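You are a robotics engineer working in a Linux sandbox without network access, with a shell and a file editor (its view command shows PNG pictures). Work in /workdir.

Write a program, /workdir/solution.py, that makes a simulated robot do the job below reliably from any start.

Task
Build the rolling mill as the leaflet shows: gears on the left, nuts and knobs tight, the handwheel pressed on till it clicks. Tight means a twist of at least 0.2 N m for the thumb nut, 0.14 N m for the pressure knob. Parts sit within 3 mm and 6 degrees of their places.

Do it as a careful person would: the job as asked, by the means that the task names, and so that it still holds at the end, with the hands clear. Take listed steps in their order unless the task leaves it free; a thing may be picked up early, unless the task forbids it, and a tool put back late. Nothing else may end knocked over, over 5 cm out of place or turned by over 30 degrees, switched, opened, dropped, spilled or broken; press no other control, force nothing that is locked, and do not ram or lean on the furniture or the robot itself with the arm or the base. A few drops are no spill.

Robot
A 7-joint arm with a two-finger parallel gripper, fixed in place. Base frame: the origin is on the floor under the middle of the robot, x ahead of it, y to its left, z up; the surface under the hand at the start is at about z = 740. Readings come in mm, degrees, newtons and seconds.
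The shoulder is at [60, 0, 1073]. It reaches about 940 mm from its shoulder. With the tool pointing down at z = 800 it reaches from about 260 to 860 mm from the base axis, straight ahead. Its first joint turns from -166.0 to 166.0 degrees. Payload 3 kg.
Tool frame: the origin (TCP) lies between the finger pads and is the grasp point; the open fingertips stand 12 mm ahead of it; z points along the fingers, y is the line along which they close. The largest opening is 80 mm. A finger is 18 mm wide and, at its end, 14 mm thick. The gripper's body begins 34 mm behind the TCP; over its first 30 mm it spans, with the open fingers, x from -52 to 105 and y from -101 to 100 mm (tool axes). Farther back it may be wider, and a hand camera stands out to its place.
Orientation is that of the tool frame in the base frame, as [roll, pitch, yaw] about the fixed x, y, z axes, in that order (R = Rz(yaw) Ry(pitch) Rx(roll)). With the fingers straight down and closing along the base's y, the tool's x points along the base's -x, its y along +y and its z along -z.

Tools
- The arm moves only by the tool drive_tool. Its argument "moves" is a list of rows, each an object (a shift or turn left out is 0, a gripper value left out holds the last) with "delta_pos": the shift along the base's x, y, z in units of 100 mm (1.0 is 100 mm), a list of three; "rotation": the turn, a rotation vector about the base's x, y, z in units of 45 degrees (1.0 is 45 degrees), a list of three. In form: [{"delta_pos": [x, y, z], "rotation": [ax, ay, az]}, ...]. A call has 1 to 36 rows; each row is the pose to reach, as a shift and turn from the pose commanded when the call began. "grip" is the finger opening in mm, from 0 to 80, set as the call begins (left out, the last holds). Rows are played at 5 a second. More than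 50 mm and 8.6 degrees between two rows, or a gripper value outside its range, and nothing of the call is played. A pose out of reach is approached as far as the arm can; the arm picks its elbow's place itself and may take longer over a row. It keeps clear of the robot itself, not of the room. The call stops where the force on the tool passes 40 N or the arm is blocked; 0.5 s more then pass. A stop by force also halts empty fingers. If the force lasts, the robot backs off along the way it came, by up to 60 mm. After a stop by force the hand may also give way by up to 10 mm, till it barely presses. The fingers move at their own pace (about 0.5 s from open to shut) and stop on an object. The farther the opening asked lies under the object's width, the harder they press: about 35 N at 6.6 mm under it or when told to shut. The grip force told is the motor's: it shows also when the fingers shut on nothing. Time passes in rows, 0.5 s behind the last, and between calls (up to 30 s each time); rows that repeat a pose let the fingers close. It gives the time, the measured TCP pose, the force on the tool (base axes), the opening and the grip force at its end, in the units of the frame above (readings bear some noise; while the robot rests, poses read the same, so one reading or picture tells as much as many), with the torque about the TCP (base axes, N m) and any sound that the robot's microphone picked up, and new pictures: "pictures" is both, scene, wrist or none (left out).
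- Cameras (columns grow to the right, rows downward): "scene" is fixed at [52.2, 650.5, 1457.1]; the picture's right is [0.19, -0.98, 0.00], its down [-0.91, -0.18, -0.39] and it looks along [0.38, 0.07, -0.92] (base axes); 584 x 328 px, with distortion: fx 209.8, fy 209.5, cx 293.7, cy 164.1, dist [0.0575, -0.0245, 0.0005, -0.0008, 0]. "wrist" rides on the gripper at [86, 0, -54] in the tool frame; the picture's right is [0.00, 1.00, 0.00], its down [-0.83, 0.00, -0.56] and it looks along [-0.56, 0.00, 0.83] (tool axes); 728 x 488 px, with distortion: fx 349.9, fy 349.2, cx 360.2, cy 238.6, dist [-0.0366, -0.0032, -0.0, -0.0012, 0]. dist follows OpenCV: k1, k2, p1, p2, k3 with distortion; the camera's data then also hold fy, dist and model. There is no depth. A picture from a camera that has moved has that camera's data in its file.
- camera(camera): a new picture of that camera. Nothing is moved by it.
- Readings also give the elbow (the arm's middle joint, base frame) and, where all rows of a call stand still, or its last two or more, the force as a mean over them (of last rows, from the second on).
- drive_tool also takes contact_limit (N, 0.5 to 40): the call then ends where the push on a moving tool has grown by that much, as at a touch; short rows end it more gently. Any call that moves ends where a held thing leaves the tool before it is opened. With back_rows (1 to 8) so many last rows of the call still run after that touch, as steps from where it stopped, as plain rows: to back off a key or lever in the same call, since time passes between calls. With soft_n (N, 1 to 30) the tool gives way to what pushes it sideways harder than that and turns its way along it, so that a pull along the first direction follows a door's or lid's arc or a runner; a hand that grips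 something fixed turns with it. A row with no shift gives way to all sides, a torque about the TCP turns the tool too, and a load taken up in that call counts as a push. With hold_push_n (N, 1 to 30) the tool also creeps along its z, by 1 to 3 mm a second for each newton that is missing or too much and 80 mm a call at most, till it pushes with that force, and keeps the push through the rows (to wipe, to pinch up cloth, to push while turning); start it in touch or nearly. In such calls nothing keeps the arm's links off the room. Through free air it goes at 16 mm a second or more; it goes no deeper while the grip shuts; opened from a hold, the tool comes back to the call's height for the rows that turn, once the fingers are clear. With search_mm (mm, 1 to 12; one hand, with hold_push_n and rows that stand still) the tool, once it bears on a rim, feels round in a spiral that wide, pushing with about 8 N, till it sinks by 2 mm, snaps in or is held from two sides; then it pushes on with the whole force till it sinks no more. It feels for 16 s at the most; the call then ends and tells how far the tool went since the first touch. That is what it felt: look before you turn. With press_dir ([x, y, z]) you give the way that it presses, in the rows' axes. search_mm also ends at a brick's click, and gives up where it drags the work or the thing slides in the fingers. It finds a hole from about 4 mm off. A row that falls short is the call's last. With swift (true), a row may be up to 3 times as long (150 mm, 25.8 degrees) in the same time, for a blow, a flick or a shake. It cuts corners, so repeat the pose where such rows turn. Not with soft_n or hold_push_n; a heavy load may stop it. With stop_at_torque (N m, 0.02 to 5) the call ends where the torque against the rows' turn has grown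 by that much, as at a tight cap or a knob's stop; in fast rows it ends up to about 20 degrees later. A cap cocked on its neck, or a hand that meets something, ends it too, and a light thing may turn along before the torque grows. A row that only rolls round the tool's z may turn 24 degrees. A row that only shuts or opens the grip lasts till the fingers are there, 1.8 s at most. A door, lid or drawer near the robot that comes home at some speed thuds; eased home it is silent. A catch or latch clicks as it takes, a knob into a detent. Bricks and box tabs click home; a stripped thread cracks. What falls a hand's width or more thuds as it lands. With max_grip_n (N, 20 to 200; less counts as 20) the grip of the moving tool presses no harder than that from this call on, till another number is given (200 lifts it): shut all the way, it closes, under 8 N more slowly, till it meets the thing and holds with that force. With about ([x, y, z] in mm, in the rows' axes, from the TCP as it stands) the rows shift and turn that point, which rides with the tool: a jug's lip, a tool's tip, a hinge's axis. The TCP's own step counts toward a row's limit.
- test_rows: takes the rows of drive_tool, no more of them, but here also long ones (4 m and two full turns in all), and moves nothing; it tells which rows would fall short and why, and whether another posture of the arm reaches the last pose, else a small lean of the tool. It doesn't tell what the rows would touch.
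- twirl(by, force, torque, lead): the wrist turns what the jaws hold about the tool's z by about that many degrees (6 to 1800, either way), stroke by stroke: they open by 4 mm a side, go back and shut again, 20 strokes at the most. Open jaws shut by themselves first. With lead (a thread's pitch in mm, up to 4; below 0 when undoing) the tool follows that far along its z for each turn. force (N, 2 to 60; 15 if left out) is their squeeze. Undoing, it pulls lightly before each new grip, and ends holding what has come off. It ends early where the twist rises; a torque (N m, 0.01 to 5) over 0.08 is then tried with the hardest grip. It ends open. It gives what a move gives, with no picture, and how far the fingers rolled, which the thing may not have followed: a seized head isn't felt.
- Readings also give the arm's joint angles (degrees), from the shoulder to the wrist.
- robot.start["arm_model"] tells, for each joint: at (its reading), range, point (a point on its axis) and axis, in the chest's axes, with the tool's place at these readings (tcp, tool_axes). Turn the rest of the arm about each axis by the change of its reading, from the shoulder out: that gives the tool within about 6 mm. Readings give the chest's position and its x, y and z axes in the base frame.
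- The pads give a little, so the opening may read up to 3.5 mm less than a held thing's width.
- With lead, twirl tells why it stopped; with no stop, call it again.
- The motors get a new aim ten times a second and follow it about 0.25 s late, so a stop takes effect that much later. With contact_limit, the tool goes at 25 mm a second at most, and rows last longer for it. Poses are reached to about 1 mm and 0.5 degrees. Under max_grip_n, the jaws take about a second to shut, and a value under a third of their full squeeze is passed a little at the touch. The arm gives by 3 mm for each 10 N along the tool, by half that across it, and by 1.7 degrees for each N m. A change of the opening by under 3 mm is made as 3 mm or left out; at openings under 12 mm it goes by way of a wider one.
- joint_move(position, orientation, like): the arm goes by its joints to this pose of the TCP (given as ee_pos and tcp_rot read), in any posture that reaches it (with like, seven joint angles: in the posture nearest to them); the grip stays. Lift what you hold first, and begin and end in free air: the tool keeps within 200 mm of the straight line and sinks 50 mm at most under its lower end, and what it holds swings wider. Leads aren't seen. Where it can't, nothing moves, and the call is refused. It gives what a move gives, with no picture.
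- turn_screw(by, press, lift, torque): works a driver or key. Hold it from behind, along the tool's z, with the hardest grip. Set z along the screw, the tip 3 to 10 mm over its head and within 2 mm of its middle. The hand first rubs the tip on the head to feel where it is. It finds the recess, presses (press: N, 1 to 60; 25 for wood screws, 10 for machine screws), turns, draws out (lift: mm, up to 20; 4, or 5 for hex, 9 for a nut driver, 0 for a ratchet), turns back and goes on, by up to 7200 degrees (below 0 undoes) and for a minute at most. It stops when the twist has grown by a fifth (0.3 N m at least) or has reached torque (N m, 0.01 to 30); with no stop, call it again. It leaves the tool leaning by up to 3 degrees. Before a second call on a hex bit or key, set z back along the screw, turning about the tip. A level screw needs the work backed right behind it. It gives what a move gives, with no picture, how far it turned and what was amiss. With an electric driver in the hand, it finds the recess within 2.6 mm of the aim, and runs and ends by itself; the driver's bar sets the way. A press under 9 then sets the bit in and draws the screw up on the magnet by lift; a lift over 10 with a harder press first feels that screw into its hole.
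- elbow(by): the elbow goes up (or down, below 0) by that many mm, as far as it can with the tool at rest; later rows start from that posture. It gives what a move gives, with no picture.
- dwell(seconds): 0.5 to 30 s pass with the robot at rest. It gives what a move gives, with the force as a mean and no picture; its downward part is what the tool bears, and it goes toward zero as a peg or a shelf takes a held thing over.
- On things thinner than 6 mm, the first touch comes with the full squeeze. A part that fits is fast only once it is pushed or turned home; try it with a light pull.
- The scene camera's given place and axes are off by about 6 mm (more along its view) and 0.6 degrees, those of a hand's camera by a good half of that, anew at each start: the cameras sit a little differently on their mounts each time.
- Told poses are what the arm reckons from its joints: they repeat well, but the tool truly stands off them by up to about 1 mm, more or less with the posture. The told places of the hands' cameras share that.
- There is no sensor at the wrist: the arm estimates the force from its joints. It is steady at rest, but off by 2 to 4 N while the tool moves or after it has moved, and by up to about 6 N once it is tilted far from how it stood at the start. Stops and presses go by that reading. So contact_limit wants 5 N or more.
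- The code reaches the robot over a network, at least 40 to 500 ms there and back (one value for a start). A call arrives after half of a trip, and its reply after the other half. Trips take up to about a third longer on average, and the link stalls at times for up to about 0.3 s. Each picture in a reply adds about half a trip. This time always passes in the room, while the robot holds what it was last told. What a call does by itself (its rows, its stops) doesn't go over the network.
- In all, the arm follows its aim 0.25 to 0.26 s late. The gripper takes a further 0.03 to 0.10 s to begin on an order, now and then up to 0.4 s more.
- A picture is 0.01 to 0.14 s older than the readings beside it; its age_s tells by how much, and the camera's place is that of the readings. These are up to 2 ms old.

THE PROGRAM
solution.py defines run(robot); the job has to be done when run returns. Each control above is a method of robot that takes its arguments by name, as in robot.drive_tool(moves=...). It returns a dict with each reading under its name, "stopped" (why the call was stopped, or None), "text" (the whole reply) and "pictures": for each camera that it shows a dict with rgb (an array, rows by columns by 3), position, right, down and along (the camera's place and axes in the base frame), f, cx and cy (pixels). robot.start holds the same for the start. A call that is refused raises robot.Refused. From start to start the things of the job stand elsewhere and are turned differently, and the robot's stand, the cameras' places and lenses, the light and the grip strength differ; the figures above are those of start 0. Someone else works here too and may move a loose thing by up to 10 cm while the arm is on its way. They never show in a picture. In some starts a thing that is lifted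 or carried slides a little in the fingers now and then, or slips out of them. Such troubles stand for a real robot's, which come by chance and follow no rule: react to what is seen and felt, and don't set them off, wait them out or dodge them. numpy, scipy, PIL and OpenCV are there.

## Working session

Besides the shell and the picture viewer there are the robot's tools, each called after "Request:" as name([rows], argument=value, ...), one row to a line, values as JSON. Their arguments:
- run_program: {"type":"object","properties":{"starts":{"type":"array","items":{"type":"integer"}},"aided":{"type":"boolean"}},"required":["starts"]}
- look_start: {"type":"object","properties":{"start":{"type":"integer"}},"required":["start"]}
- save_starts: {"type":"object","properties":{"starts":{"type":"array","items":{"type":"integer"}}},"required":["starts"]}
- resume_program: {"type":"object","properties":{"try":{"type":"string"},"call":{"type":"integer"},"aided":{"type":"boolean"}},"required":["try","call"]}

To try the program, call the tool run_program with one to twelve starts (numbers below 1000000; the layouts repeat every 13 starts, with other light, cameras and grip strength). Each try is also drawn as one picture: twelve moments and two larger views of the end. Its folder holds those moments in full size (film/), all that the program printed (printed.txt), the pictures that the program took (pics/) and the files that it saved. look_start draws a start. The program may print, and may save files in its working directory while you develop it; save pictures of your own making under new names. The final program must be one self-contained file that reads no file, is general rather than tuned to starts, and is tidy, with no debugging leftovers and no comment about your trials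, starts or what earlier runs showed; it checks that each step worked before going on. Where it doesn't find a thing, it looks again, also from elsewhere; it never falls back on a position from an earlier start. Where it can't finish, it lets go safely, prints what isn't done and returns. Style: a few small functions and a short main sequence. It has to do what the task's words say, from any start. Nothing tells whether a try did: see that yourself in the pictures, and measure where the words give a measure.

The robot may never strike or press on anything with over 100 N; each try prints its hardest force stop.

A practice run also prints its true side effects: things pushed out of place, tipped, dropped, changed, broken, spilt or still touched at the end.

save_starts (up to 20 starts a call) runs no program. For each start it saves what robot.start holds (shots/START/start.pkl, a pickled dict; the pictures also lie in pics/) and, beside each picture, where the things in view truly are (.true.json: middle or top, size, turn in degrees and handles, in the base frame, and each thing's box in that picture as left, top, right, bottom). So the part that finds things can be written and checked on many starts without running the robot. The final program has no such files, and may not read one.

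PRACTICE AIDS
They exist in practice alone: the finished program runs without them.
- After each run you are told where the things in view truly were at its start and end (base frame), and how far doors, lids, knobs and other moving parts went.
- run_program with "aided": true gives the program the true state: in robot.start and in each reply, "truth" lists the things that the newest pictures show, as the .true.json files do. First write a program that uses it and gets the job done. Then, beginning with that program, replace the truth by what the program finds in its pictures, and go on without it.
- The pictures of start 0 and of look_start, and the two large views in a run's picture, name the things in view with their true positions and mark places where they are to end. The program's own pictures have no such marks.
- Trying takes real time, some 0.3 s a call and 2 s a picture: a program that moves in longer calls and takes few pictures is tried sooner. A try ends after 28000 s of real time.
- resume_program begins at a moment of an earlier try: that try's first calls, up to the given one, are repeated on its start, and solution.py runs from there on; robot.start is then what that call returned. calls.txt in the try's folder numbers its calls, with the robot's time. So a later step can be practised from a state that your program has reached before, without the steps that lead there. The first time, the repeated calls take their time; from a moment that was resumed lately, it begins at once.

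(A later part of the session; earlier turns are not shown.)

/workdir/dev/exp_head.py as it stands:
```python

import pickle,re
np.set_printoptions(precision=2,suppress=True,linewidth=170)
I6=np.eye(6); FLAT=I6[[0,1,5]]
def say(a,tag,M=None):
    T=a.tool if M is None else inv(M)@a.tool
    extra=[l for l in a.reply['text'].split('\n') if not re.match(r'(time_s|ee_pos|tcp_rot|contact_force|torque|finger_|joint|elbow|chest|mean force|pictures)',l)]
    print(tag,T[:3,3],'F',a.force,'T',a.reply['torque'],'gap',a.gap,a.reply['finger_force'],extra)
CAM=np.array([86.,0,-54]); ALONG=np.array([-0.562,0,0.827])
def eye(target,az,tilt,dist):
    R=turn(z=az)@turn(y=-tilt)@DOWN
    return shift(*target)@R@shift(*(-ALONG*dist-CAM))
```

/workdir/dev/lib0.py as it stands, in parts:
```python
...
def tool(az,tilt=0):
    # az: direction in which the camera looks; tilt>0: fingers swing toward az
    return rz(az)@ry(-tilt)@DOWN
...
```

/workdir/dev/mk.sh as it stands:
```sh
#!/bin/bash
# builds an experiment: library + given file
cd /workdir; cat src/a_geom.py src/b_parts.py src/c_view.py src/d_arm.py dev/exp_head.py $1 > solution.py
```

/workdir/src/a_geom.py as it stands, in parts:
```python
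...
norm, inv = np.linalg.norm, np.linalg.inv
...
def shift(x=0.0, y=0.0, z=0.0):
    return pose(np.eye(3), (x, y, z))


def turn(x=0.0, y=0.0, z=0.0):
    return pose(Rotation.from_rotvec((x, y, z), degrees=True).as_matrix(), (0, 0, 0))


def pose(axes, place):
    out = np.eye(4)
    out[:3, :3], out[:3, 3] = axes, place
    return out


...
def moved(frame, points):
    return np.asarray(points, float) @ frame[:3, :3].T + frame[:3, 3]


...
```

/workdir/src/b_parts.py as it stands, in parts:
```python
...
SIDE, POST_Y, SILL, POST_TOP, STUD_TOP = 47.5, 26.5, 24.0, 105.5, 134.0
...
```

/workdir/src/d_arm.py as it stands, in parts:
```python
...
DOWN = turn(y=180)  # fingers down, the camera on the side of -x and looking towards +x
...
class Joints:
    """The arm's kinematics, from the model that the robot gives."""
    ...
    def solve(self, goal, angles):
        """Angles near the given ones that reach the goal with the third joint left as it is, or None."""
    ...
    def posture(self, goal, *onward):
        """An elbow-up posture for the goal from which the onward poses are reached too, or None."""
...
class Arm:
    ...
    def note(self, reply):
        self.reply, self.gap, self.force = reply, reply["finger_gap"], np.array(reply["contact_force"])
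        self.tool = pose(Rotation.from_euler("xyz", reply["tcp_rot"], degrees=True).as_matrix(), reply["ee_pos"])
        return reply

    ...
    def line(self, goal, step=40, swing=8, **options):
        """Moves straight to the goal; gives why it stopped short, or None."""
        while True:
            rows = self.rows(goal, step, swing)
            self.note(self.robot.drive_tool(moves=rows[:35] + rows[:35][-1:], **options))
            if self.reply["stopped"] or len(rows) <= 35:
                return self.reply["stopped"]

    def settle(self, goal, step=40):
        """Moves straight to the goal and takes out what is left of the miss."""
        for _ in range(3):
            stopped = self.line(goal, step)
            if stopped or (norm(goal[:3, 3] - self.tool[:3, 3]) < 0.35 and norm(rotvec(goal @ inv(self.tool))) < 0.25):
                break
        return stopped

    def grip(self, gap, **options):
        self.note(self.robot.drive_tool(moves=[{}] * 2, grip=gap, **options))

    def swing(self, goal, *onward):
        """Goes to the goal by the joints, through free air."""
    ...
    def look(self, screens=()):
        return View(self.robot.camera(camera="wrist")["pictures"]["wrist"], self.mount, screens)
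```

Request:
resume_program(try="runs/006_start12", call=15, aided=true)

```text
start 12: the program ran to its end; ended at 44 s after 22 calls; force stops 0; side effects: none; picture: runs/007_start12/film.png
truly, at the start (base frame, mm): short bearing middle [647.0, 270.0, 749.0], turned 158.0 degrees; tall bearing middle [691.0, 187.0, 756.0], turned 56.0 degrees; black bearing middle [559.0, 369.0, 754.0], turned -90.0 degrees; short bearing middle [349.0, -161.0, 749.0], turned 108.0 degrees; tall bearing middle [350.0, -46.0, 756.0], turned -64.0 degrees; black bearing middle [707.0, 99.0, 754.0], turned -64.0 degrees; grooved roller middle [411.0, 376.0, 764.0], turned 1.0 degrees; plain roller middle [485.0, 369.0, 764.0], turned -176.0 degrees; mill bridge middle [609.0, 5.0, 756.0], turned -89.0 degrees; thumb nut middle [387.0, 134.0, 747.0], turned 126.0 degrees; pressure knob middle [520.0, -234.0, 752.0], turned -102.0 degrees; thumb nut middle [328.0, 163.0, 747.0], turned 57.0 degrees; pressure knob middle [714.0, -129.0, 752.0], turned 69.0 degrees; red handwheel middle [453.0, -39.0, 758.0], turned -89.0 degrees; screw holder middle [570.0, -140.0, 748.0], turned -90.0 degrees
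truly, at the end (base frame, mm): short bearing middle [647.0, 270.0, 749.0], turned 158.0 degrees; tall bearing middle [691.0, 187.0, 756.0], turned 56.0 degrees; black bearing middle [559.0, 369.0, 754.0], turned -90.0 degrees; short bearing middle [530.0, 118.0, 834.0], turned 90.0 degrees; tall bearing middle [350.0, -46.0, 756.0], turned -64.0 degrees; black bearing middle [707.0, 99.0, 754.0], turned -64.0 degrees; grooved roller middle [411.0, 376.0, 764.0], turned 1.0 degrees; plain roller middle [485.0, 369.0, 764.0], turned -176.0 degrees; mill bridge middle [609.0, 5.0, 756.0], turned -89.0 degrees; thumb nut middle [387.0, 134.0, 747.0], turned 126.0 degrees; pressure knob middle [520.0, -234.0, 752.0], turned -102.0 degrees; thumb nut middle [328.0, 163.0, 747.0], turned 57.0 degrees; pressure knob middle [714.0, -129.0, 752.0], turned 69.0 degrees; red handwheel middle [453.0, -39.0, 758.0], turned -89.0 degrees; screw holder middle [570.0, -140.0, 748.0], turned -90.0 degrees; roller rest middle [448.0, 373.0, 746.0], turned -86.0 degrees
start [ 47.6    0.19 128.8 ] F [ 0.5 -0.8  0.9] T [0.04, 0.04, -0.06] gap 24.9 35.7 []
hover [ 47.    -0.11 122.6 ] F [-0.5 -0.1  0.5] T [-0.06, -0.05, 0.01] gap 24.9 36.2 []
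0 [ 47.    -0.11 120.5 ] F [0.  0.3 0.5] T [-0.04, -0.01, -0.04] gap 24.9 35.9 []
1 [ 46.9    0.09 119.5 ] F [-0.5  0.3  2.4] T [-0.03, -0.09, -0.05] gap 24.9 35.9 []
2 [ 47.1    0.39 118.9 ] F [-1.6 -0.3  7.3] T [-0.02, -0.06, -0.04] gap 24.9 35.7 []
3 [ 46.9    0.59 118.5 ] F [-2.1 -0.3  9.2] T [-0.06, -0.04, 0.02] gap 24.9 36.3 []
4 [ 47.2    0.49 117.8 ] F [-0.1  0.8 10.9] T [-0.09, 0.04, 0.01] gap 24.9 35.8 []
5 [ 46.9    0.69 116.4 ] F [-3.1  0.7 14. ] T [0.02, 0.01, 0.07] gap 24.9 36.4 []
6 [ 46.9    0.69 115.9 ] F [-1.7 -0.2 15.8] T [0.07, 0.1, 0.1] gap 24.9 35.9 []
7 [ 47.1    0.69 113.1 ] F [-1.8 -0.6 16.7] T [0.02, 0.08, 0.07] gap 24.9 36.0 []
8 [ 47.     0.59 111.5 ] F [-1.7 -0.5 16.7] T [0.0, 0.02, 0.01] gap 24.9 36.5 []
9 [ 47.     0.69 109.6 ] F [-2.2 -0.5 17.5] T [-0.04, -0.02, 0.01] gap 24.9 36.1 []
10 [ 47.     0.49 107.9 ] F [-2.3 -0.7 17.5] T [-0.05, 0.09, -0.06] gap 24.9 36.2 []
11 [ 46.9    0.59 104.6 ] F [-1.1 -1.3 16.8] T [0.15, 0.1, -0.2] gap 24.9 35.9 []
12 [ 47.     0.69 103.1 ] F [-2.3 -1.9 18. ] T [0.1, 0.06, -0.13] gap 24.9 35.7 []
13 [ 47.1    0.29 101.6 ] F [-2.5 -2.3 17.4] T [0.2, -0.05, 0.04] gap 24.9 36.5 []
open [ 47.1    0.29 101.6 ] F [-0.4 -2.6  2.8] T [0.19, -0.04, 0.05] gap 33.9 0.0 []
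```

```bash
cd /workdir && export OMP_NUM_THREADS=1 && cat > dev/ik1.py <<'E'
exec(open('src/a_geom.py').read());exec(open('src/d_arm.py').read())
import pickle
np.set_printoptions(precision=0,suppress=True,linewidth=170)
J=Joints(pickle.load(open('shots/12/start.pkl','rb')))
for M in (shift(530,164,740)@turn(z=-90),shift(265,575,740)@turn(z=-45),shift(590,320,740)@turn(z=-90),shift(560,430,740)@turn(z=-90),shift(340,620,740)@turn(z=-45)):
  print(M[:3,3])
  for side in (1,-1):
    for th in (45,60)+((90,) if side>0 else ()):
        R=turn(z=90+90*side)@turn(y=-th)@DOWN
        A=M@shift(side*60,0,150)@R;B=M@shift(side*60,0,55)@R
        print('  ',side,th,J.posture(A,B),J.posture(B,A))
E
python3 dev/ik1.py; tail -3 runs/007_start12/calls.txt
```

```text
[530. 164. 740.]
   1 45 [   1.   11.    0.  138.   63.   53. -139.] [   2.   25.    0.  133.   71.   48. -151.]
   1 60 [  -5.   16.    0.  135.   70.   66. -148.] [  -5.   31.    0.  130.   75.   63. -158.]
   1 90 [ -13.   31.    0.  127.   78.   95. -159.] [ -13.   46.    0.  119.   77.   93. -166.]
   -1 45 [ -22.   61.   75.  108.  -75.  113. -193.] [ -22.   80.   75.  106.  -91.  117. -189.]
   -1 60 [  -0.   47.   50.  102.  -64.  110. -198.] [  -0.   61.   50.   98.  -72.  110. -192.]
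[265. 575. 740.]
   1 45 [  56.   22.    0.  121.   66.   50. -129.] [  57.   35.    0.  117.   73.   46. -139.]
   1 60 [  51.   26.    0.  119.   77.   62. -140.] [  52.   39.    0.  114.   81.   61. -149.]
   1 90 [  44.   38.    0.  114.   89.   90. -152.] [  44.   52.    0.  106.   89.   90. -158.]
   -1 45 [130.  79. -75.  78.  32.  89. 106.] [129.  90. -75.  75.  42.  86. 107.]
   -1 60 [126.  85. -75.  66.  22.  98. 109.] [123.  95. -75.  60.  31.  97. 113.]
[590. 320. 740.]
   1 45 [  18.   21.    0.  122.   71.   45. -128.] [  19.   34.    0.  118.   79.   43. -139.]
   1 60 [  14.   25.    0.  122.   83.   58. -141.] [  14.   37.    0.  117.   88.   57. -150.]
   1 90 [   6.   36.    0.  118.   96.   87. -154.] [   6.   50.    0.  110.   96.   88. -160.]
   -1 45 [  17.   64.   50.   65.  -66.  112. -206.] [  18.   74.   50.   62.  -71.  107. -203.]
   -1 60 None None
[560. 430. 740.]
   1 45 [  31.   24.    0.  119.   78.   38. -124.] [  31.   36.    0.  114.   87.   37. -136.]
   1 60 [  27.   26.    0.  120.   93.   51. -139.] [  27.   38.    0.  115.   99.   52. -149.]
   1 90 [  19.   36.    0.  119.  108.   82. -156.] [  19.   50.    0.  111.  108.   84. -162.]
   -1 45 None None
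   -1 60 None None
[340. 620. 740.]
   1 45 [  52.   33.    0.  103.   59.   55. -123.] [  52.   44.    0.   99.   64.   51. -131.]
   1 60 [  48.   37.    0.  101.   71.   66. -133.] [  48.   48.    0.   96.   74.   64. -140.]
   1 90 [  42.   48.    0.   95.   88.   92. -144.] [  42.   61.    0.   87.   88.   91. -148.]
   -1 45 [111.  83. -75.  54.  32.  94. 106.] [108.  93. -75.  48.  39.  92. 110.]
   -1 60 None None
35 42.8 s camera
36 44.0 s drive_tool
37 44.1 s camera
```

```bash
cd /workdir && cat > dev/e1.py <<'E'
def run(robot):
    a=Arm(robot)
    M=shift(529.75,164.4,740)@turn(z=-90.05)
    def up(z=960): a.line(pose(a.tool[:3,:3],np.r_[a.tool[:2,3],max(z,a.tool[2,3])]))
    def goto(G,*on,h=960):
        up(h); H=G.copy();H[2,3]=max(h,G[2,3]); a.swing(H,G,*on); a.settle(G)
    def tip(): return moved(inv(M)@a.tool,[0,0,12])
    def down(n,dz,lim=30,tag=''):
        for i in range(n):
            r=a.note(robot.drive_tool(moves=[{'delta_pos':[0,0,-dz/200]}]+[{'delta_pos':[0,0,-dz/100]}]*3)); print(tag,tip(),a.force,r['torque'],r['stopped'] or '')
            if r['stopped'] or a.force[2]>lim: break
    a.grip(0)
    for side in (-1,1):
        G=M@shift(side*SIDE,0,124+12)@turn(z=90)@DOWN
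        goto(G); a.line(shift(z=-36)@G,step=5); print('top',tip(),a.force)
    down(8,2,lim=26,tag='studs')
    up(); a.look()
    # outside, right
    R=turn(z=180)@turn(y=-50)@DOWN
    G=M@shift(70,0,100)@R@shift(9,0,-12)
    goto(G,shift(z=-60)@G); print('out',tip(),a.force,a.reply['joint angles'])
    a.line(M@shift(45,0,96)@R@shift(9,0,-12),step=3,contact_limit=6); print('touch post',moved(inv(M)@a.tool,[-9,0,12]),a.force,a.reply['stopped']); a.look()
    u=moved(inv(M)@a.tool,[-9,0,12])[0]
    a.line(M@shift(u+3,0,96)@R@shift(9,0,-12))
    down(14,5,tag='outside'); a.look()
    up()
    # inside, left
    R=turn(z=180)@turn(y=-18)@DOWN
    G=M@shift(-30,0,130)@R@shift(-9,0,-12)
    goto(G,shift(z=-90)@G)
    a.line(M@shift(-25,0,52)@R@shift(-9,0,-12),step=5,contact_limit=6);print('in down',moved(inv(M)@a.tool,[9,0,12]),a.force,a.reply['stopped'])
    a.line(M@shift(-45,0,52)@R@shift(-9,0,-12),step=3,contact_limit=6); print('touch post',moved(inv(M)@a.tool,[9,0,12]),a.force,a.reply['stopped']); a.look()
    a.line(M@shift(-28,0,52)@R@shift(-9,0,-12)); a.line(M@shift(-28,0,100)@R@shift(-9,0,-12))
    a.settle(M@shift(-40,0,100)@R@shift(-9,0,-12))
    down(14,5,tag='inside'); a.look()
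    up(); a.look()
E
dev/mk.sh dev/e1.py
```

```text
(no output)
```

Request:
resume_program(try="runs/006_start12", call=54, aided=true)

```text
start 12: the program ran to its end; ended at 140 s after 66 calls; force stops 1, the hardest at 40 N; side effects: none; picture: runs/008_start12/film.png
truly, at the start (base frame, mm): short bearing middle [647.0, 270.0, 749.0], turned 158.0 degrees; tall bearing middle [691.0, 187.0, 756.0], turned 56.0 degrees; black bearing middle [559.0, 369.0, 754.0], turned -90.0 degrees; short bearing middle [349.0, -161.0, 749.0], turned 108.0 degrees; tall bearing middle [350.0, -46.0, 756.0], turned -64.0 degrees; black bearing middle [707.0, 99.0, 754.0], turned -64.0 degrees; grooved roller middle [411.0, 376.0, 764.0], turned 1.0 degrees; plain roller middle [485.0, 369.0, 764.0], turned -176.0 degrees; mill bridge middle [609.0, 5.0, 756.0], turned -89.0 degrees; thumb nut middle [387.0, 134.0, 747.0], turned 126.0 degrees; pressure knob middle [520.0, -234.0, 752.0], turned -102.0 degrees; thumb nut middle [328.0, 163.0, 747.0], turned 57.0 degrees; pressure knob middle [714.0, -129.0, 752.0], turned 69.0 degrees; red handwheel middle [453.0, -39.0, 758.0], turned -89.0 degrees; screw holder middle [570.0, -140.0, 748.0], turned -90.0 degrees
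truly, at the end (base frame, mm): short bearing middle [530.0, 212.0, 817.0], turned 90.0 degrees; tall bearing middle [691.0, 187.0, 756.0], turned 56.0 degrees; black bearing middle [559.0, 369.0, 754.0], turned -90.0 degrees; short bearing middle [530.0, 118.0, 776.0], turned 90.0 degrees; tall bearing middle [350.0, -46.0, 756.0], turned -64.0 degrees; black bearing middle [707.0, 99.0, 754.0], turned -64.0 degrees; grooved roller middle [411.0, 376.0, 764.0], turned 1.0 degrees; plain roller middle [485.0, 369.0, 764.0], turned -176.0 degrees; mill bridge middle [609.0, 5.0, 756.0], turned -89.0 degrees; thumb nut middle [387.0, 134.0, 747.0], turned 126.0 degrees; pressure knob middle [520.0, -234.0, 752.0], turned -102.0 degrees; thumb nut middle [328.0, 163.0, 747.0], turned 57.0 degrees; pressure knob middle [714.0, -129.0, 752.0], turned 69.0 degrees; red handwheel middle [453.0, -39.0, 758.0], turned -89.0 degrees; roller rest middle [448.0, 373.0, 746.0], turned -86.0 degrees; leaflet middle [849.0, 188.0, 873.0], turned -91.0 degrees
top [-48.34   0.55  94.5 ] [-4.4 -1.1 16.6]
top [47.7   0.31 94.6 ] [-7.1 -4.5 16.7]
studs [47.6   0.19 92.9 ] [-7.2 -3.9 17. ] [-0.27, 0.03, -0.03] 
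studs [47.6   0.29 90.3 ] [-7.  -3.9 17.6] [-0.22, 0.0, 0.03] 
studs [47.7   0.41 88.  ] [-7.  -3.6 16.2] [-0.31, -0.07, -0.14] 
studs [47.6   0.21 86.4 ] [-6.3 -2.  16.7] [-0.18, 0.06, 0.0] 
studs [47.6   0.25 84.7 ] [-4.9 -4.3 15.9] [-0.19, -0.13, -0.03] 
studs [47.78  0.21 82.2 ] [-5.8 -1.8 16.2] [-0.02, -0.07, -0.08] 
studs [47.5   0.25 80.5 ] [-4.7 -3.9 16. ] [-0.18, -0.07, -0.1] 
studs [47.98  0.33 78.6 ] [-6.  -1.1 16.3] [-0.21, -0.03, -0.12] 
out [76.25  0.19 92.95] [1.9 0.3 2.9] [1.8, 20.1, -6.2, 134.4, 68.8, 58.1, -149.8]
touch post [44.32 -0.13 96.05] [ 2.9 -1.5  1. ] None
outside [53.52 -0.23 85.37] [ 1.6 -1.3  5.1] [-0.18, 0.21, 0.19] 
outside [54.18 -0.09 84.22] [-2.7 -1.1 18.2] [0.03, 0.25, 0.05] 
outside [55.29  0.69 80.  ] [-3.  -4.5 18.3] [-0.05, 0.28, 0.19] 
outside [56.89  1.09 75.9 ] [-2.9 -6.6 21.3] [-0.08, 0.34, 0.15] 
outside [56.89  0.89 70.8 ] [-3.9 -6.5 22.6] [-0.1, 0.21, 0.0] 
outside [56.99  0.88 66.3 ] [-3.4 -5.8 22.7] [-0.16, 0.27, 0.13] 
outside [56.99  0.78 60.8 ] [-3.3 -5.2 22.8] [-0.19, 0.22, 0.07] 
outside [56.89  0.78 56.  ] [-3.2 -5.8 22.6] [-0.17, 0.3, 0.04] 
outside [57.09  0.78 51.5 ] [-4.3 -6.1 22. ] [-0.11, 0.19, 0.07] 
outside [57.08  0.89 47.22] [-5.1 -5.6 25.7] [-0.03, 0.2, 0.2] 
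outside [57.05  0.98 47.25] [-8.9 -5.4 39.4] [0.06, 0.3, 0.19] 
in down [-27.75  -0.11  91.41] [-0.1 -2.6  1.6] stopped in row 10: the force on the tool changed by as much as was asked; the commanded pose now lies on the row's line, as far along as the tool got
touch post [-27.75  -0.21  91.41] [-0.1 -1.7  0.8] stopped in row 3: the force on the tool changed by as much as was asked; the commanded pose now lies on the row's line, as far along as the tool got
inside [-48.53  -0.01  98.39] [ 1.4 -0.7  1.2] [-0.12, -0.05, 0.0] 
inside [-48.35   1.48  95.4 ] [ 2.5 -1.6  5.6] [0.03, 0.21, 0.03] 
inside [-48.35   1.49  89.8 ] [ 1.8 -1.5  4.8] [-0.01, 0.11, -0.06] 
inside [-48.35   1.63  89.6 ] [-2.9 -2.3 17. ] [-0.1, 0.07, -0.11] 
inside [-48.31   1.83  87.89] [-2.9 -3.9 24.1] [0.0, -0.16, -0.08] 
inside [-48.29   1.75  87.88] [-6.9 -3.8 35.7] [-0.1, -0.07, -0.11]
```

```bash
cd /workdir && cat >> dev/exp_head.py <<'E'
class X(Arm):
    def __init__(s,robot,M):
        super().__init__(robot); s.M=M
    def up(a,z=960): a.line(pose(a.tool[:3,:3],np.r_[a.tool[:2,3],max(z,a.tool[2,3])]))
    def goto(a,G,*on,h=960):
        a.up(h); H=G.copy();H[2,3]=max(h,G[2,3]); a.swing(H,G,*on); a.settle(G)
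    def s(a,t): say(a,t,a.M)
    def pick(a,P,rel,gap,sym=True):
        G=P@rel
        if sym and G[0,0]>0.3: G=P@turn(z=180)@rel
        a.goto(shift(z=45)@G); a.grip(gap); a.settle(G,15); a.grip(0); a.s('grip'); a.up()
    def press(a,G,tag,lim=32,n=5,step=6):
        for i in range(n):
            z=a.tool[2,3]; a.line(G if i==0 else shift(z=G[2,3]-z)@a.tool,step=step); a.s(tag)
            if a.reply['stopped'] or a.force[2]>lim or a.tool[2,3]<G[2,3]+.4 : break
    def seat(a,side,top,th=45):
        R=turn(z=90-90*side)@turn(y=th)@DOWN
        u=max(SIDE,58.5+28*np.cos(np.radians(th))-46*np.sin(np.radians(th)))
        G=a.M@shift(side*u,-27,top)@R@shift(9,0,-12)
        a.goto(shift(z=95)@G,G); a.grip(40); a.settle(shift(z=26)@G); print(a.reply['joint angles'],'goal',(inv(a.M)@G)[:3,3]); a.look()
        a.press(shift(z=-1)@G,'seat'); a.press(shift(z=-3)@G,'more',n=2); a.look(); a.up()
M12=shift(529.75,164.4,740)@turn(z=-90.05)
E
cat > dev/e1.py <<'E'
def run(robot):
    a=X(robot,M12); M=a.M
    rel=shift(z=17)@turn(z=90)@DOWN
    a.settle(M@shift(SIDE,0,106)@rel)
    for z in (80,70,64,60,57): a.press(M@shift(SIDE,0,z)@rel,f'in{z}',n=2)
    a.grip(34); a.up(); a.seat(1,42)
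    a.pick(shift(647,270,740)@turn(z=158),rel,45)
    a.goto(M@shift(-SIDE,0,110)@rel); a.press(M@shift(-SIDE,0,60)@rel,'in'); a.grip(34); a.up(); a.seat(-1,42,35)
    # roller
    rel=shift(z=0)@DOWN
    for rel in (DOWN,turn(z=180)@DOWN): print(a.joints.posture(M@shift(z=42)@rel))
    rel=turn(z=180)@DOWN
    a.pick(shift(411.3,369.0,763.7)@turn(z=-84.5),rel,50,False); a.look()
    a.goto(M@shift(z=150)@rel); a.look()
    for z in (100,70,50,44,41,39): a.press(M@shift(z=z)@rel,f'roll{z}',n=2)
    a.look(); a.grip(45); a.s('open'); a.up(); a.look()
    rel=shift(z=28)@turn(z=90)@DOWN
    for side,P in ((1,shift(350,-46,740)@turn(z=-64)),(-1,shift(691,187,740)@turn(z=56))):
        a.pick(P,rel,45); a.goto(M@shift(side*SIDE,0,110)@rel); a.look(); a.press(M@shift(side*SIDE,0,47)@rel,'tall'); a.press(M@shift(side*SIDE,0,45)@rel,'tall'); a.grip(34); a.up()
E
dev/mk.sh dev/e1.py
```

```text
(no output)
```

Request:
resume_program(try="runs/006_start12", call=15, aided=true)

```text
start 12: the program crashed; ended at 128 s after 92 calls; force stops 0; side effects: none; picture: runs/009_start12/film.png
truly, at the start (base frame, mm): short bearing middle [647.0, 270.0, 749.0], turned 158.0 degrees; tall bearing middle [691.0, 187.0, 756.0], turned 56.0 degrees; black bearing middle [559.0, 369.0, 754.0], turned -90.0 degrees; short bearing middle [349.0, -161.0, 749.0], turned 108.0 degrees; tall bearing middle [350.0, -46.0, 756.0], turned -64.0 degrees; black bearing middle [707.0, 99.0, 754.0], turned -64.0 degrees; grooved roller middle [411.0, 376.0, 764.0], turned 1.0 degrees; plain roller middle [485.0, 369.0, 764.0], turned -176.0 degrees; mill bridge middle [609.0, 5.0, 756.0], turned -89.0 degrees; thumb nut middle [387.0, 134.0, 747.0], turned 126.0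 degrees; pressure knob middle [520.0, -234.0, 752.0], turned -102.0 degrees; thumb nut middle [328.0, 163.0, 747.0], turned 57.0 degrees; pressure knob middle [714.0, -129.0, 752.0], turned 69.0 degrees; red handwheel middle [453.0, -39.0, 758.0], turned -89.0 degrees; screw holder middle [570.0, -140.0, 748.0], turned -90.0 degrees
truly, at the end (base frame, mm): short bearing middle [646.0, 272.0, 749.0], turned 160.0 degrees; tall bearing middle [691.0, 187.0, 756.0], turned 56.0 degrees; black bearing middle [559.0, 369.0, 754.0], turned -90.0 degrees; short bearing middle [530.0, 117.0, 775.0], turned 90.0 degrees; tall bearing middle [350.0, -46.0, 756.0], turned -64.0 degrees; black bearing middle [707.0, 99.0, 754.0], turned -64.0 degrees; grooved roller middle [530.0, 171.0, 779.0], turned -61.0 degrees; plain roller middle [486.0, 370.0, 764.0], turned -177.0 degrees; mill bridge middle [609.0, 5.0, 756.0], turned -89.0 degrees; thumb nut middle [387.0, 134.0, 747.0], turned 126.0 degrees; pressure knob middle [520.0, -234.0, 752.0], turned -102.0 degrees; thumb nut middle [328.0, 163.0, 747.0], turned 57.0 degrees; pressure knob middle [714.0, -129.0, 752.0], turned 69.0 degrees; red handwheel middle [453.0, -39.0, 758.0], turned -89.0 degrees; roller rest middle [448.0, 373.0, 746.0], turned -86.0 degrees; leaflet middle [849.0, 188.0, 873.0], turned -91.0 degrees
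 [ 49.32 -26.71  54.9 ] F [-0.6  5.6 27.3] T [0.27, -0.61, 0.29] gap 39.8 0.0 []
grip [-105.9   116.96   16.8 ] F [0.5 0.1 3.2] T [-0.03, -0.09, -0.05] gap 24.9 35.8 []
in [-47.7    0.01  77.1 ] F [-1.2 -0.3  1.2] T [-0.12, -0.04, -0.01] gap 0.0 24.8 []
[33.4, 26.1, 1.3, 122.2, -33.9, 58.5, -30.2] goal [-54.56 -27.    56.99]
seat [-54.58 -26.7   55.4 ] F [-2.2 -0.3  2.4] T [0.07, -0.33, 0.02] gap 40.0 0.1 []
more [-54.48 -26.8   54.3 ] F [-1.9  0.   2.8] T [0.06, -0.18, 0.06] gap 40.0 0.1 []
[ 19.29  24.69   0.   136.38   0.01  18.93 109.33]
[ 19.27  24.69   0.   136.38   0.01  18.93 -70.68]
grip [-204.7  -118.63   24.2 ] F [-0.1 -0.1  1.3] T [-0.09, -0.16, -0.02] gap 31.6 36.0 []
roll100 [ 0.3   0.65 99.6 ] F [-1.2 -1.3 -2.3] T [-0.08, -0.14, -0.01] gap 31.6 36.0 []
roll70 [-0.1   0.15 70.4 ] F [-1.3 -0.1 -2.7] T [-0.08, -0.19, -0.06] gap 31.6 36.3 []
roll70 [-0.    0.15 69.7 ] F [-1.3  0.1 -2.3] T [-0.12, -0.19, -0.05] gap 31.6 36.2 []
roll50 [ 0.2  -0.65 50.1 ] F [ 0.6  0.5 -3.1] T [-0.22, 0.01, 0.0] gap 31.6 35.3 []
roll44 [-0.8   0.15 44.3 ] F [ 0.3  0.8 -2.3] T [-0.15, 0.05, -0.09] gap 31.6 36.5 []
roll41 [ 0.2  -0.15 41.5 ] F [-2.   1.3 -0.1] T [-0.18, -0.05, -0.08] gap 31.6 36.7 []
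roll41 [ 0.2  -0.15 41.4 ] F [-1.8  1.4 -0.1] T [-0.19, -0.04, -0.07] gap 31.6 35.9 []
roll39 [-0.1  -0.15 40.4 ] F [-0.8 -0.3  4.5] T [-0.08, 0.0, -0.08] gap 31.6 36.4 []
roll39 [-0.3  -0.05 40.3 ] F [-1.5 -1.1  7.2] T [-0.02, 0.01, -0.04] gap 31.6 36.1 []
open [-0.2  -0.45 40.4 ] F [ 0.5 -0.7  1.8] T [0.06, 0.18, -0.17] gap 44.5 0.1 []
Traceback (most recent call last):
  File "solution.py", line 435, in run
    a.pick(P,rel,45); a.goto(M@shift(side*SIDE,0,110)@rel); a.look(); a.press(M@shift(side*SIDE,0,47)@rel,'tall'); a.press(M@shift(side*SIDE,0,45)@rel,'tall'); a.grip(34); a.up()
    ~~~~~~^^^^^^^^^^
  File "solution.py", line 405, in pick
    a.goto(shift(z=45)@G); a.grip(gap); a.settle(G,15); a.grip(0); a.s('grip'); a.up()
    ~~~~~~^^^^^^^^^^^^^^^
  File "solution.py", line 400, in goto
    a.up(h); H=G.copy();H[2,3]=max(h,G[2,3]); a.swing(H,G,*on); a.settle(G)
                                              ~~~~~~~^^^^^^^^^
  File "solution.py", line 376, in swing
    raise Trouble("a pose is out of reach")
<run_path>.Trouble: a pose is out of reach
```

```bash
cd /workdir && head -22 runs/009_start12/printed.txt | cut -c1-260; sed -n '30,52p' runs/009_start12/calls.txt | tr '\n' ';'; python3 - <<'E'
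import cv2,glob,numpy as np
fs=sorted(glob.glob('runs/009_start12/pics/*wrist.png'))[1:]
print(fs)
ims=[cv2.resize(cv2.imread(f)[88:488,100:620][::-1,::-1],None,fx=.8,fy=.8,interpolation=cv2.INTER_CUBIC) for f in fs[-8:]]
ims=[(255*(i/255.)**.75).astype(np.uint8) for i in ims]
cv2.imwrite('dev/a.png',np.vstack([np.hstack(ims[:4]),np.hstack(ims[4:8])]))
E
```

```text
in80 [ 46.9    0.69 104.4 ] F [-2.9  0.1 17.5] T [0.02, 0.16, -0.02] gap 24.9 35.9 []
in80 [46.8   0.79 96.5 ] F [-4.2  0.  17.2] T [0.05, 0.18, -0.07] gap 24.9 36.5 []
in70 [47.    0.39 87.2 ] F [-1.1 -0.1 16.3] T [0.19, 0.02, 0.03] gap 24.9 36.1 []
in64 [47.3   0.29 81.6 ] F [-0.5  0.6 16.2] T [0.08, 0.03, 0.03] gap 24.9 36.1 []
in64 [47.1   0.59 80.1 ] F [-0.7  0.7 16.2] T [0.03, 0.08, -0.02] gap 24.9 36.1 []
in60 [47.5   0.39 77.9 ] F [-0.8  2.9 17. ] T [0.08, -0.05, -0.07] gap 24.9 36.1 []
in60 [47.4   0.19 77.  ] F [-0.7  3.3 16.9] T [0.08, -0.13, 0.01] gap 24.9 36.2 []
in57 [47.4   0.19 74.  ] F [ 1.3  1.8 17. ] T [0.26, -0.09, 0.0] gap 24.9 35.3 []
[1.8, 18.3, 1.5, 139.6, 71.9, 47.5, 30.7] goal [ 49.62 -27.    56.85]
seat [ 49.62 -26.51  56.5 ] F [ 2.3  3.1 16.3] T [0.24, -0.32, 0.27] gap 40.0 0.6 []
seat [ 49.52 -26.31  56.2 ] F [ 0.6  3.3 19.5] T [0.25, -0.36, 0.2] gap 39.8 0.1 []
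more [ 49.82 -26.81  55.5 ] F [ 2.1  4.7 22.9] T [0.27, -0.45, 0.26] gap 40.0 0.2 []
more [ 49.32 -26.71  54.9 ] F [-0.6  5.6 27.3] T [0.27, -0.61, 0.29] gap 39.8 0.0 []
grip [-105.9   116.96   16.8 ] F [0.5 0.1 3.2] T [-0.03, -0.09, -0.05] gap 24.9 35.8 []
in [-47.7    0.01  77.1 ] F [-1.2 -0.3  1.2] T [-0.12, -0.04, -0.01] gap 0.0 24.8 []
[33.4, 26.1, 1.3, 122.2, -33.9, 58.5, -30.2] goal [-54.56 -27.    56.99]
seat [-54.58 -26.7   55.4 ] F [-2.2 -0.3  2.4] T [0.07, -0.33, 0.02] gap 40.0 0.1 []
more [-54.48 -26.8   54.3 ] F [-1.9  0.   2.8] T [0.06, -0.18, 0.06] gap 40.0 0.1 []
[ 19.29  24.69   0.   136.38   0.01  18.93 109.33]
[ 19.27  24.69   0.   136.38   0.01  18.93 -70.68]
grip [-204.7  -118.63   24.2 ] F [-0.1 -0.1  1.3] T [-0.09, -0.16, -0.02] gap 31.6 36.0 []
roll100 [ 0.3   0.65 99.6 ] F [-1.2 -1.3 -2.3] T [-0.08, -0.14, -0.01] gap 31.6 36.0 []
30 37.5 s joint_move;31 38.7 s drive_tool;32 39.6 s drive_tool;33 40.6 s drive_tool;34 41.6 s drive_tool;35 42.7 s drive_tool;36 43.7 s drive_tool;37 44.7 s drive_tool;38 44.7 s camera;39 46.6 s drive_tool;40 47.5 s drive_tool;41 48.5 s drive_tool;42 49.5 s drive_tool;43 49.5 s camera;44 51.4 s drive_tool;45 52.3 s drive_tool;46 55.3 s joint_move;47 56.9 s drive_tool;48 57.8 s drive_tool;49 58.9 s drive_tool;50 60.1 s drive_tool;51 61.6 s drive_tool;52 62.8 s drive_tool;['runs/009_start12/pics/053_wrist.png', 'runs/009_start12/pics/088_wrist.png', 'runs/009_start12/pics/091_wrist.png', 'runs/009_start12/pics/107_wrist.png', 'runs/009_start12/pics/114_wrist.png', 'runs/009_start12/pics/126_wrist.png', 'runs/009_start12/pics/129_wrist.png']Traceback (most recent call last):
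  File "<stdin>", line 6, in <module>
    return _nx.concatenate(arrs, 0, dtype=dtype, casting=casting)
           ~~~~~~~~~~~~~~~^^^^^^^^^^^^^^^^^^^^^^^^^^^^^^^^^^^^^^^
ValueError: all the input array dimensions except for the concatenation axis must match exactly, but along dimension 1, the array at index 0 has size 1664 and the array at index 1 has size 1248
```

View /workdir/dev/a.png

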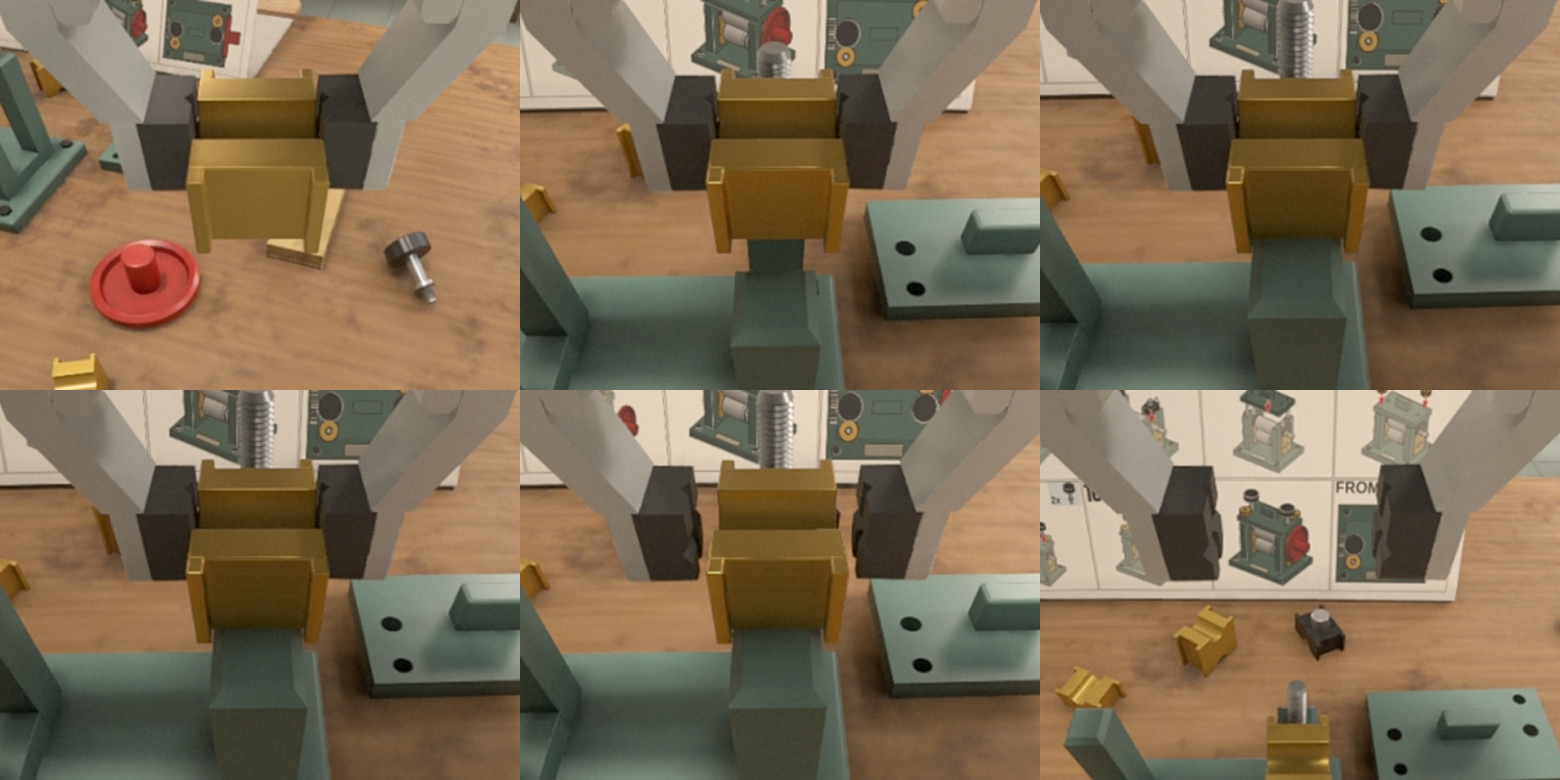

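```bash
cd /workdir && cat > dev/pv.py <<'E'
# pv.py RUN first:last | n,n,n  [scale] [cols] [crop]
import cv2,glob,sys,numpy as np
d=glob.glob(f'runs/{sys.argv[1]}_*')[0]
fs=sorted(glob.glob(d+'/pics/*wrist.png'))
a=sys.argv[2]
fs=fs[slice(*[int(x) if x else None for x in a.split(':')])] if ':' in a else [fs[int(i)] for i in a.split(',')]
k=float(sys.argv[3]) if len(sys.argv)>3 else .7; n=int(sys.argv[4]) if len(sys.argv)>4 else 4
crop={'f':(0,488,0,728),'m':(88,488,100,620),'h':(188,488,160,560)}[sys.argv[5] if len(sys.argv)>5 else 'm']
ims=[]
for f in fs:
    i=cv2.resize(cv2.imread(f)[crop[0]:crop[1],crop[2]:crop[3]][::-1,::-1],None,fx=k,fy=k,interpolation=cv2.INTER_CUBIC if k>1 else cv2.INTER_AREA)
    i=(255*(i/255.)**.75).astype(np.uint8); cv2.putText(i,f.split('/')[-1][:3],(3,14),0,.5,(0,255,255),1); ims.append(i)
ims+=[ims[0]*0]*((-len(ims))%n)
cv2.imwrite('dev/a.png',np.vstack([np.hstack(ims[i:i+n]) for i in range(0,len(ims),n)]))
E
python3 dev/pv.py 009 1: 0.8 4
```

```text
(no output)
```

View /workdir/dev/a.png

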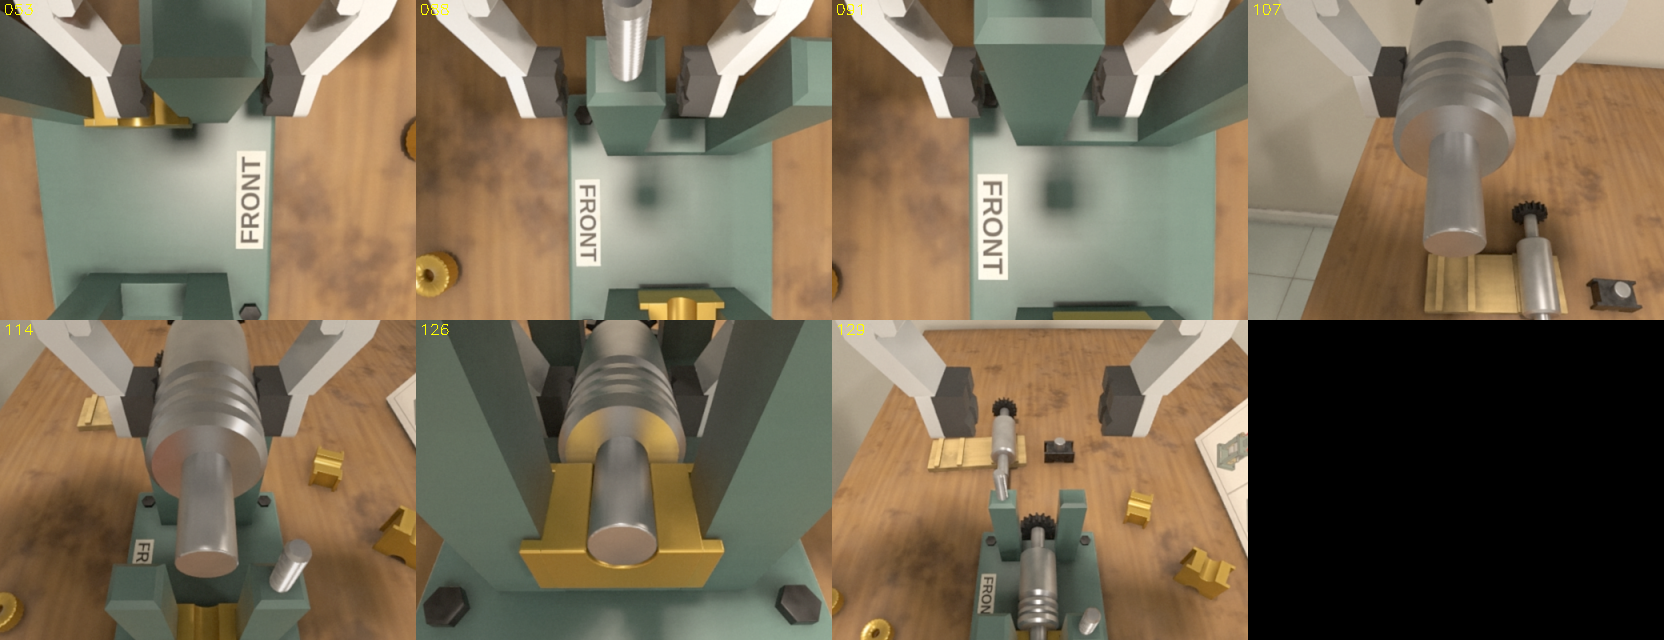

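```bash
cd /workdir && python3 - <<'E'
s=open('dev/exp_head.py').read()
s=s.replace("if sym and G[0,0]>0.3: G=P@turn(z=180)@rel","if sym and (G[0,0]>0.3 or a.joints.posture(shift(z=200)@G,G) is None) : G=P@turn(z=180)@rel")
s=s.replace("a.goto(shift(z=45)@G); a.grip(gap); a.settle(G,15); a.grip(0); a.s('grip'); a.up()","""for i in range(2):
            a.goto(shift(z=45)@G); a.grip(gap); a.settle(G,15); a.grip(0); a.s('grip'); a.line(shift(z=40)@a.tool,step=10); a.s('lift'); a.up(); a.s('up')
            if a.gap>3: break""").replace("H[2,3]=max(h,G[2,3]); a.swing(H,G,*on); a.settle(G)","H[2,3]=max(h,G[2,3]); a.swing(H,G,*on); a.settle(G)")
s=s.replace("print(tag,T[:3,3],'F',a.force,'T',a.reply['torque'],'gap',a.gap,a.reply['finger_force'],extra)","print(tag,T[:3,3].round(1),'F',a.force,'gap',a.gap,*extra)")
open('dev/exp_head.py','w').write(s)
E
cat > dev/e1.py <<'E'
def run(robot):
    a=X(robot,M12); M=a.M
    for i in range(2): a.line(shift(z=-1.5)@a.tool); a.s('harder')
    a.up()
    rel=shift(z=17)@turn(z=90)@DOWN
    a.pick(shift(647,270,740)@turn(z=158),rel,45)
    a.goto(M@shift(-SIDE,0,110)@rel); a.press(M@shift(-SIDE,0,60)@rel,'in'); a.grip(34); a.up(); a.seat(-1,42,35)
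    rel=turn(z=180)@DOWN
    a.pick(shift(411.3,369.0,763.7)@turn(z=-84.5),rel,50,False)
    a.goto(M@shift(z=150)@rel)
    for z in (50,42,39): a.press(M@shift(z=z)@rel,f'roll{z}',n=2)
    a.grip(45); a.up(); a.look()
    rel=shift(z=28)@turn(z=90)@DOWN
    for side,P in ((1,shift(350,-46,740)@turn(z=-64)),(-1,shift(691,187,740)@turn(z=56))):
        a.pick(P,rel,45); a.goto(M@shift(side*SIDE,0,110)@rel); a.look(); a.press(M@shift(side*SIDE,0,47)@rel,'tall'); a.grip(34); a.up()
        a.seat(side,75,35)
    rel=turn(z=180)@DOWN
    a.pick(shift(485.3,374.6,763.7)@turn(z=-86.7),rel,50,False)
    a.goto(M@shift(z=150)@rel)
    for z in (85,76,73): a.press(M@shift(z=z)@rel,f'roll{z}',n=2)
    a.grip(45); a.up(); a.look()
E
dev/mk.sh dev/e1.py
```

```text
(no output)
```

Request:
resume_program(try="runs/009_start12", call=43, aided=true)

```text
start 12: the program crashed; ended at 132 s after 64 calls; force stops 1, the hardest at 42 N; side effects: none; picture: runs/010_start12/film.png
truly, at the start (base frame, mm): short bearing middle [647.0, 270.0, 749.0], turned 158.0 degrees; tall bearing middle [691.0, 187.0, 756.0], turned 56.0 degrees; black bearing middle [559.0, 369.0, 754.0], turned -90.0 degrees; short bearing middle [349.0, -161.0, 749.0], turned 108.0 degrees; tall bearing middle [350.0, -46.0, 756.0], turned -64.0 degrees; black bearing middle [707.0, 99.0, 754.0], turned -64.0 degrees; grooved roller middle [411.0, 376.0, 764.0], turned 1.0 degrees; plain roller middle [485.0, 369.0, 764.0], turned -176.0 degrees; mill bridge middle [609.0, 5.0, 756.0], turned -89.0 degrees; thumb nut middle [387.0, 134.0, 747.0], turned 126.0 degrees; pressure knob middle [520.0, -234.0, 752.0], turned -102.0 degrees; thumb nut middle [328.0, 163.0, 747.0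], turned 57.0 degrees; pressure knob middle [714.0, -129.0, 752.0], turned 69.0 degrees; red handwheel middle [453.0, -39.0, 758.0], turned -89.0 degrees; screw holder middle [570.0, -140.0, 748.0], turned -90.0 degrees
truly, at the end (base frame, mm): short bearing middle [530.0, 213.0, 775.0], turned 90.0 degrees; tall bearing middle [691.0, 187.0, 756.0], turned 56.0 degrees; black bearing middle [559.0, 369.0, 754.0], turned -90.0 degrees; short bearing middle [530.0, 117.0, 775.0], turned 90.0 degrees; tall bearing middle [350.0, -46.0, 756.0], turned -64.0 degrees; black bearing middle [707.0, 99.0, 754.0], turned -64.0 degrees; grooved roller middle [530.0, 172.0, 784.0], turned 0.0 degrees; plain roller middle [485.0, 369.0, 764.0], turned -174.0 degrees; mill bridge middle [609.0, 5.0, 756.0], turned -89.0 degrees; thumb nut middle [387.0, 134.0, 747.0], turned 126.0 degrees; pressure knob middle [520.0, -234.0, 752.0], turned -102.0 degrees; thumb nut middle [328.0, 163.0, 747.0], turned 57.0 degrees; pressure knob middle [714.0, -129.0, 752.0], turned 69.0 degrees; red handwheel middle [453.0, -39.0, 758.0], turned -89.0 degrees; roller rest middle [448.0, 373.0, 746.0], turned -86.0 degrees; leaflet middle [849.0, 188.0, 873.0], turned -91.0 degrees
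harder [ 49.9 -26.7  54.4] F [-1.4  5.3 30.5] gap 39.5
harder [ 49.8 -26.6  54.3] F [-2.6  5.7 33.9] gap 39.5
grip [-105.6  117.4   17.1] F [ 0.  -0.2  1.6] gap 24.9
lift [-105.2  117.9   56.6] F [ 0.1 -0.1  0. ] gap 24.9
up [-105.8  117.5  220.4] F [ 0.5 -1.1 -0.1] gap 24.9
in [-47.6   0.6  83.7] F [-3.6 -3.8 16.1] gap 24.9
in [-47.8   0.6  77.3] F [-3.3 -2.2 15.6] gap 24.9
[35.1, 26.3, -0.4, 122.1, -33.4, 58.1, -30.8] goal [-54.56 -27.    56.99]
seat [-54.9 -26.9  56.9] F [-2.9 -4.2 25.1] gap 39.8
seat [-54.8 -26.7  55.3] F [-2.4 -4.2 23.3] gap 39.8
more [-55.1 -26.6  55.1] F [-3.8 -4.9 27.3] gap 39.8
more [-55.1 -26.5  54.9] F [-4.9 -5.8 30.3] gap 39.5
grip [-204.1 -118.6   24.2] F [-0.9 -0.7  0.7] gap 31.6
lift [-204.3 -119.3   63.8] F [ 0.5  0.6 -4.9] gap 31.6
up [-204.4 -118.9  220.1] F [-0.5 -0.1 -6.3] gap 31.6
roll50 [ 0.1  0.2 49.8] F [-0.8 -2.4 -3.9] gap 31.6
roll42 [ 0.  -0.  45.1] F [-4.5 -4.9  2.1] gap 31.6
roll42 [ 0. -0. 45.] F [-5.6 -4.1  8.6] gap 31.6
roll39 [-0.1  0.1 44.5] F [-11.7  -5.9  24.1] gap 31.6
roll39 [-0.1  0.2 39.5] F [-1.3 -0.7 -1.3] gap 31.4 stops so far: 1, the hardest at 42 N stopped in row 2: the force on the tool passed its limit at 42 N (the readings are from after the stop); the commanded pose is now the measured one
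Traceback (most recent call last):
  File "solution.py", line 433, in run
    a.pick(P,rel,45); a.goto(M@shift(side*SIDE,0,110)@rel); a.look(); a.press(M@shift(side*SIDE,0,47)@rel,'tall'); a.grip(34); a.up()
    ~~~~~~^^^^^^^^^^
  File "solution.py", line 406, in pick
    a.goto(shift(z=45)@G); a.grip(gap); a.settle(G,15); a.grip(0); a.s('grip'); a.line(shift(z=40)@a.tool,step=10); a.s('lift'); a.up(); a.s('up')
    ~~~~~~^^^^^^^^^^^^^^^
  File "solution.py", line 400, in goto
    a.up(h); H=G.copy();H[2,3]=max(h,G[2,3]); a.swing(H,G,*on); a.settle(G)
                                              ~~~~~~~^^^^^^^^^
  File "solution.py", line 376, in swing
    raise Trouble("a pose is out of reach")
<run_path>.Trouble: a pose is out of reach
```

```bash
cd /workdir && export OMP_NUM_THREADS=1 && cat > dev/ik1.py <<'E'
exec(open('src/a_geom.py').read());exec(open('src/d_arm.py').read())
import pickle
np.set_printoptions(precision=0,suppress=True,linewidth=170)
J=Joints(pickle.load(open('shots/12/start.pkl','rb')))
for z in (750,770,810,860,900,960,1000):
    G=shift(350,-46,z)@turn(z=26)@DOWN
    print(z,J.solve(G,[0,20,0,115,0,55,-30]),J.posture(G))
E
python3 dev/ik1.py; tail -8 runs/010_start12/calls.txt | tr '\n' ';'
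```

```text
750 [ -9.  18.   0. 170.  -0.  -8. -35.] [-54.  23.  25. 159. -89.   9.  33.]
770 [ -9.  12.   0. 172.  -1.  -3. -35.] [ 62.  24. -50. 162.  86.  18. -96.]
810 [ -9.  -0.   0. 174.  -0.   6. -35.] None
860 [ -9. -15.   0. 175.   0.  20. -35.] [ 48. -35. -75. 170. -63.  38.   6.]
900 [ -9. -26.   0. 175.   0.  31. -35.] [ 49. -62. -75. 169. -70.  66.  11.]
960 [ -9. -38.   0. 172.   0.  46. -35.] [ 11. -41. -25. 171. -21.  49. -20.]
1000 [ -9. -43.   0. 168.   0.  55. -35.] [ -9. -43.   0. 168.   0.  55. -35.]
100 124.6 s drive_tool;101 125.6 s drive_tool;102 126.9 s drive_tool;103 128.1 s drive_tool;104 129.2 s drive_tool;105 131.0 s drive_tool;106 131.1 s camera;107 132.1 s drive_tool;
```

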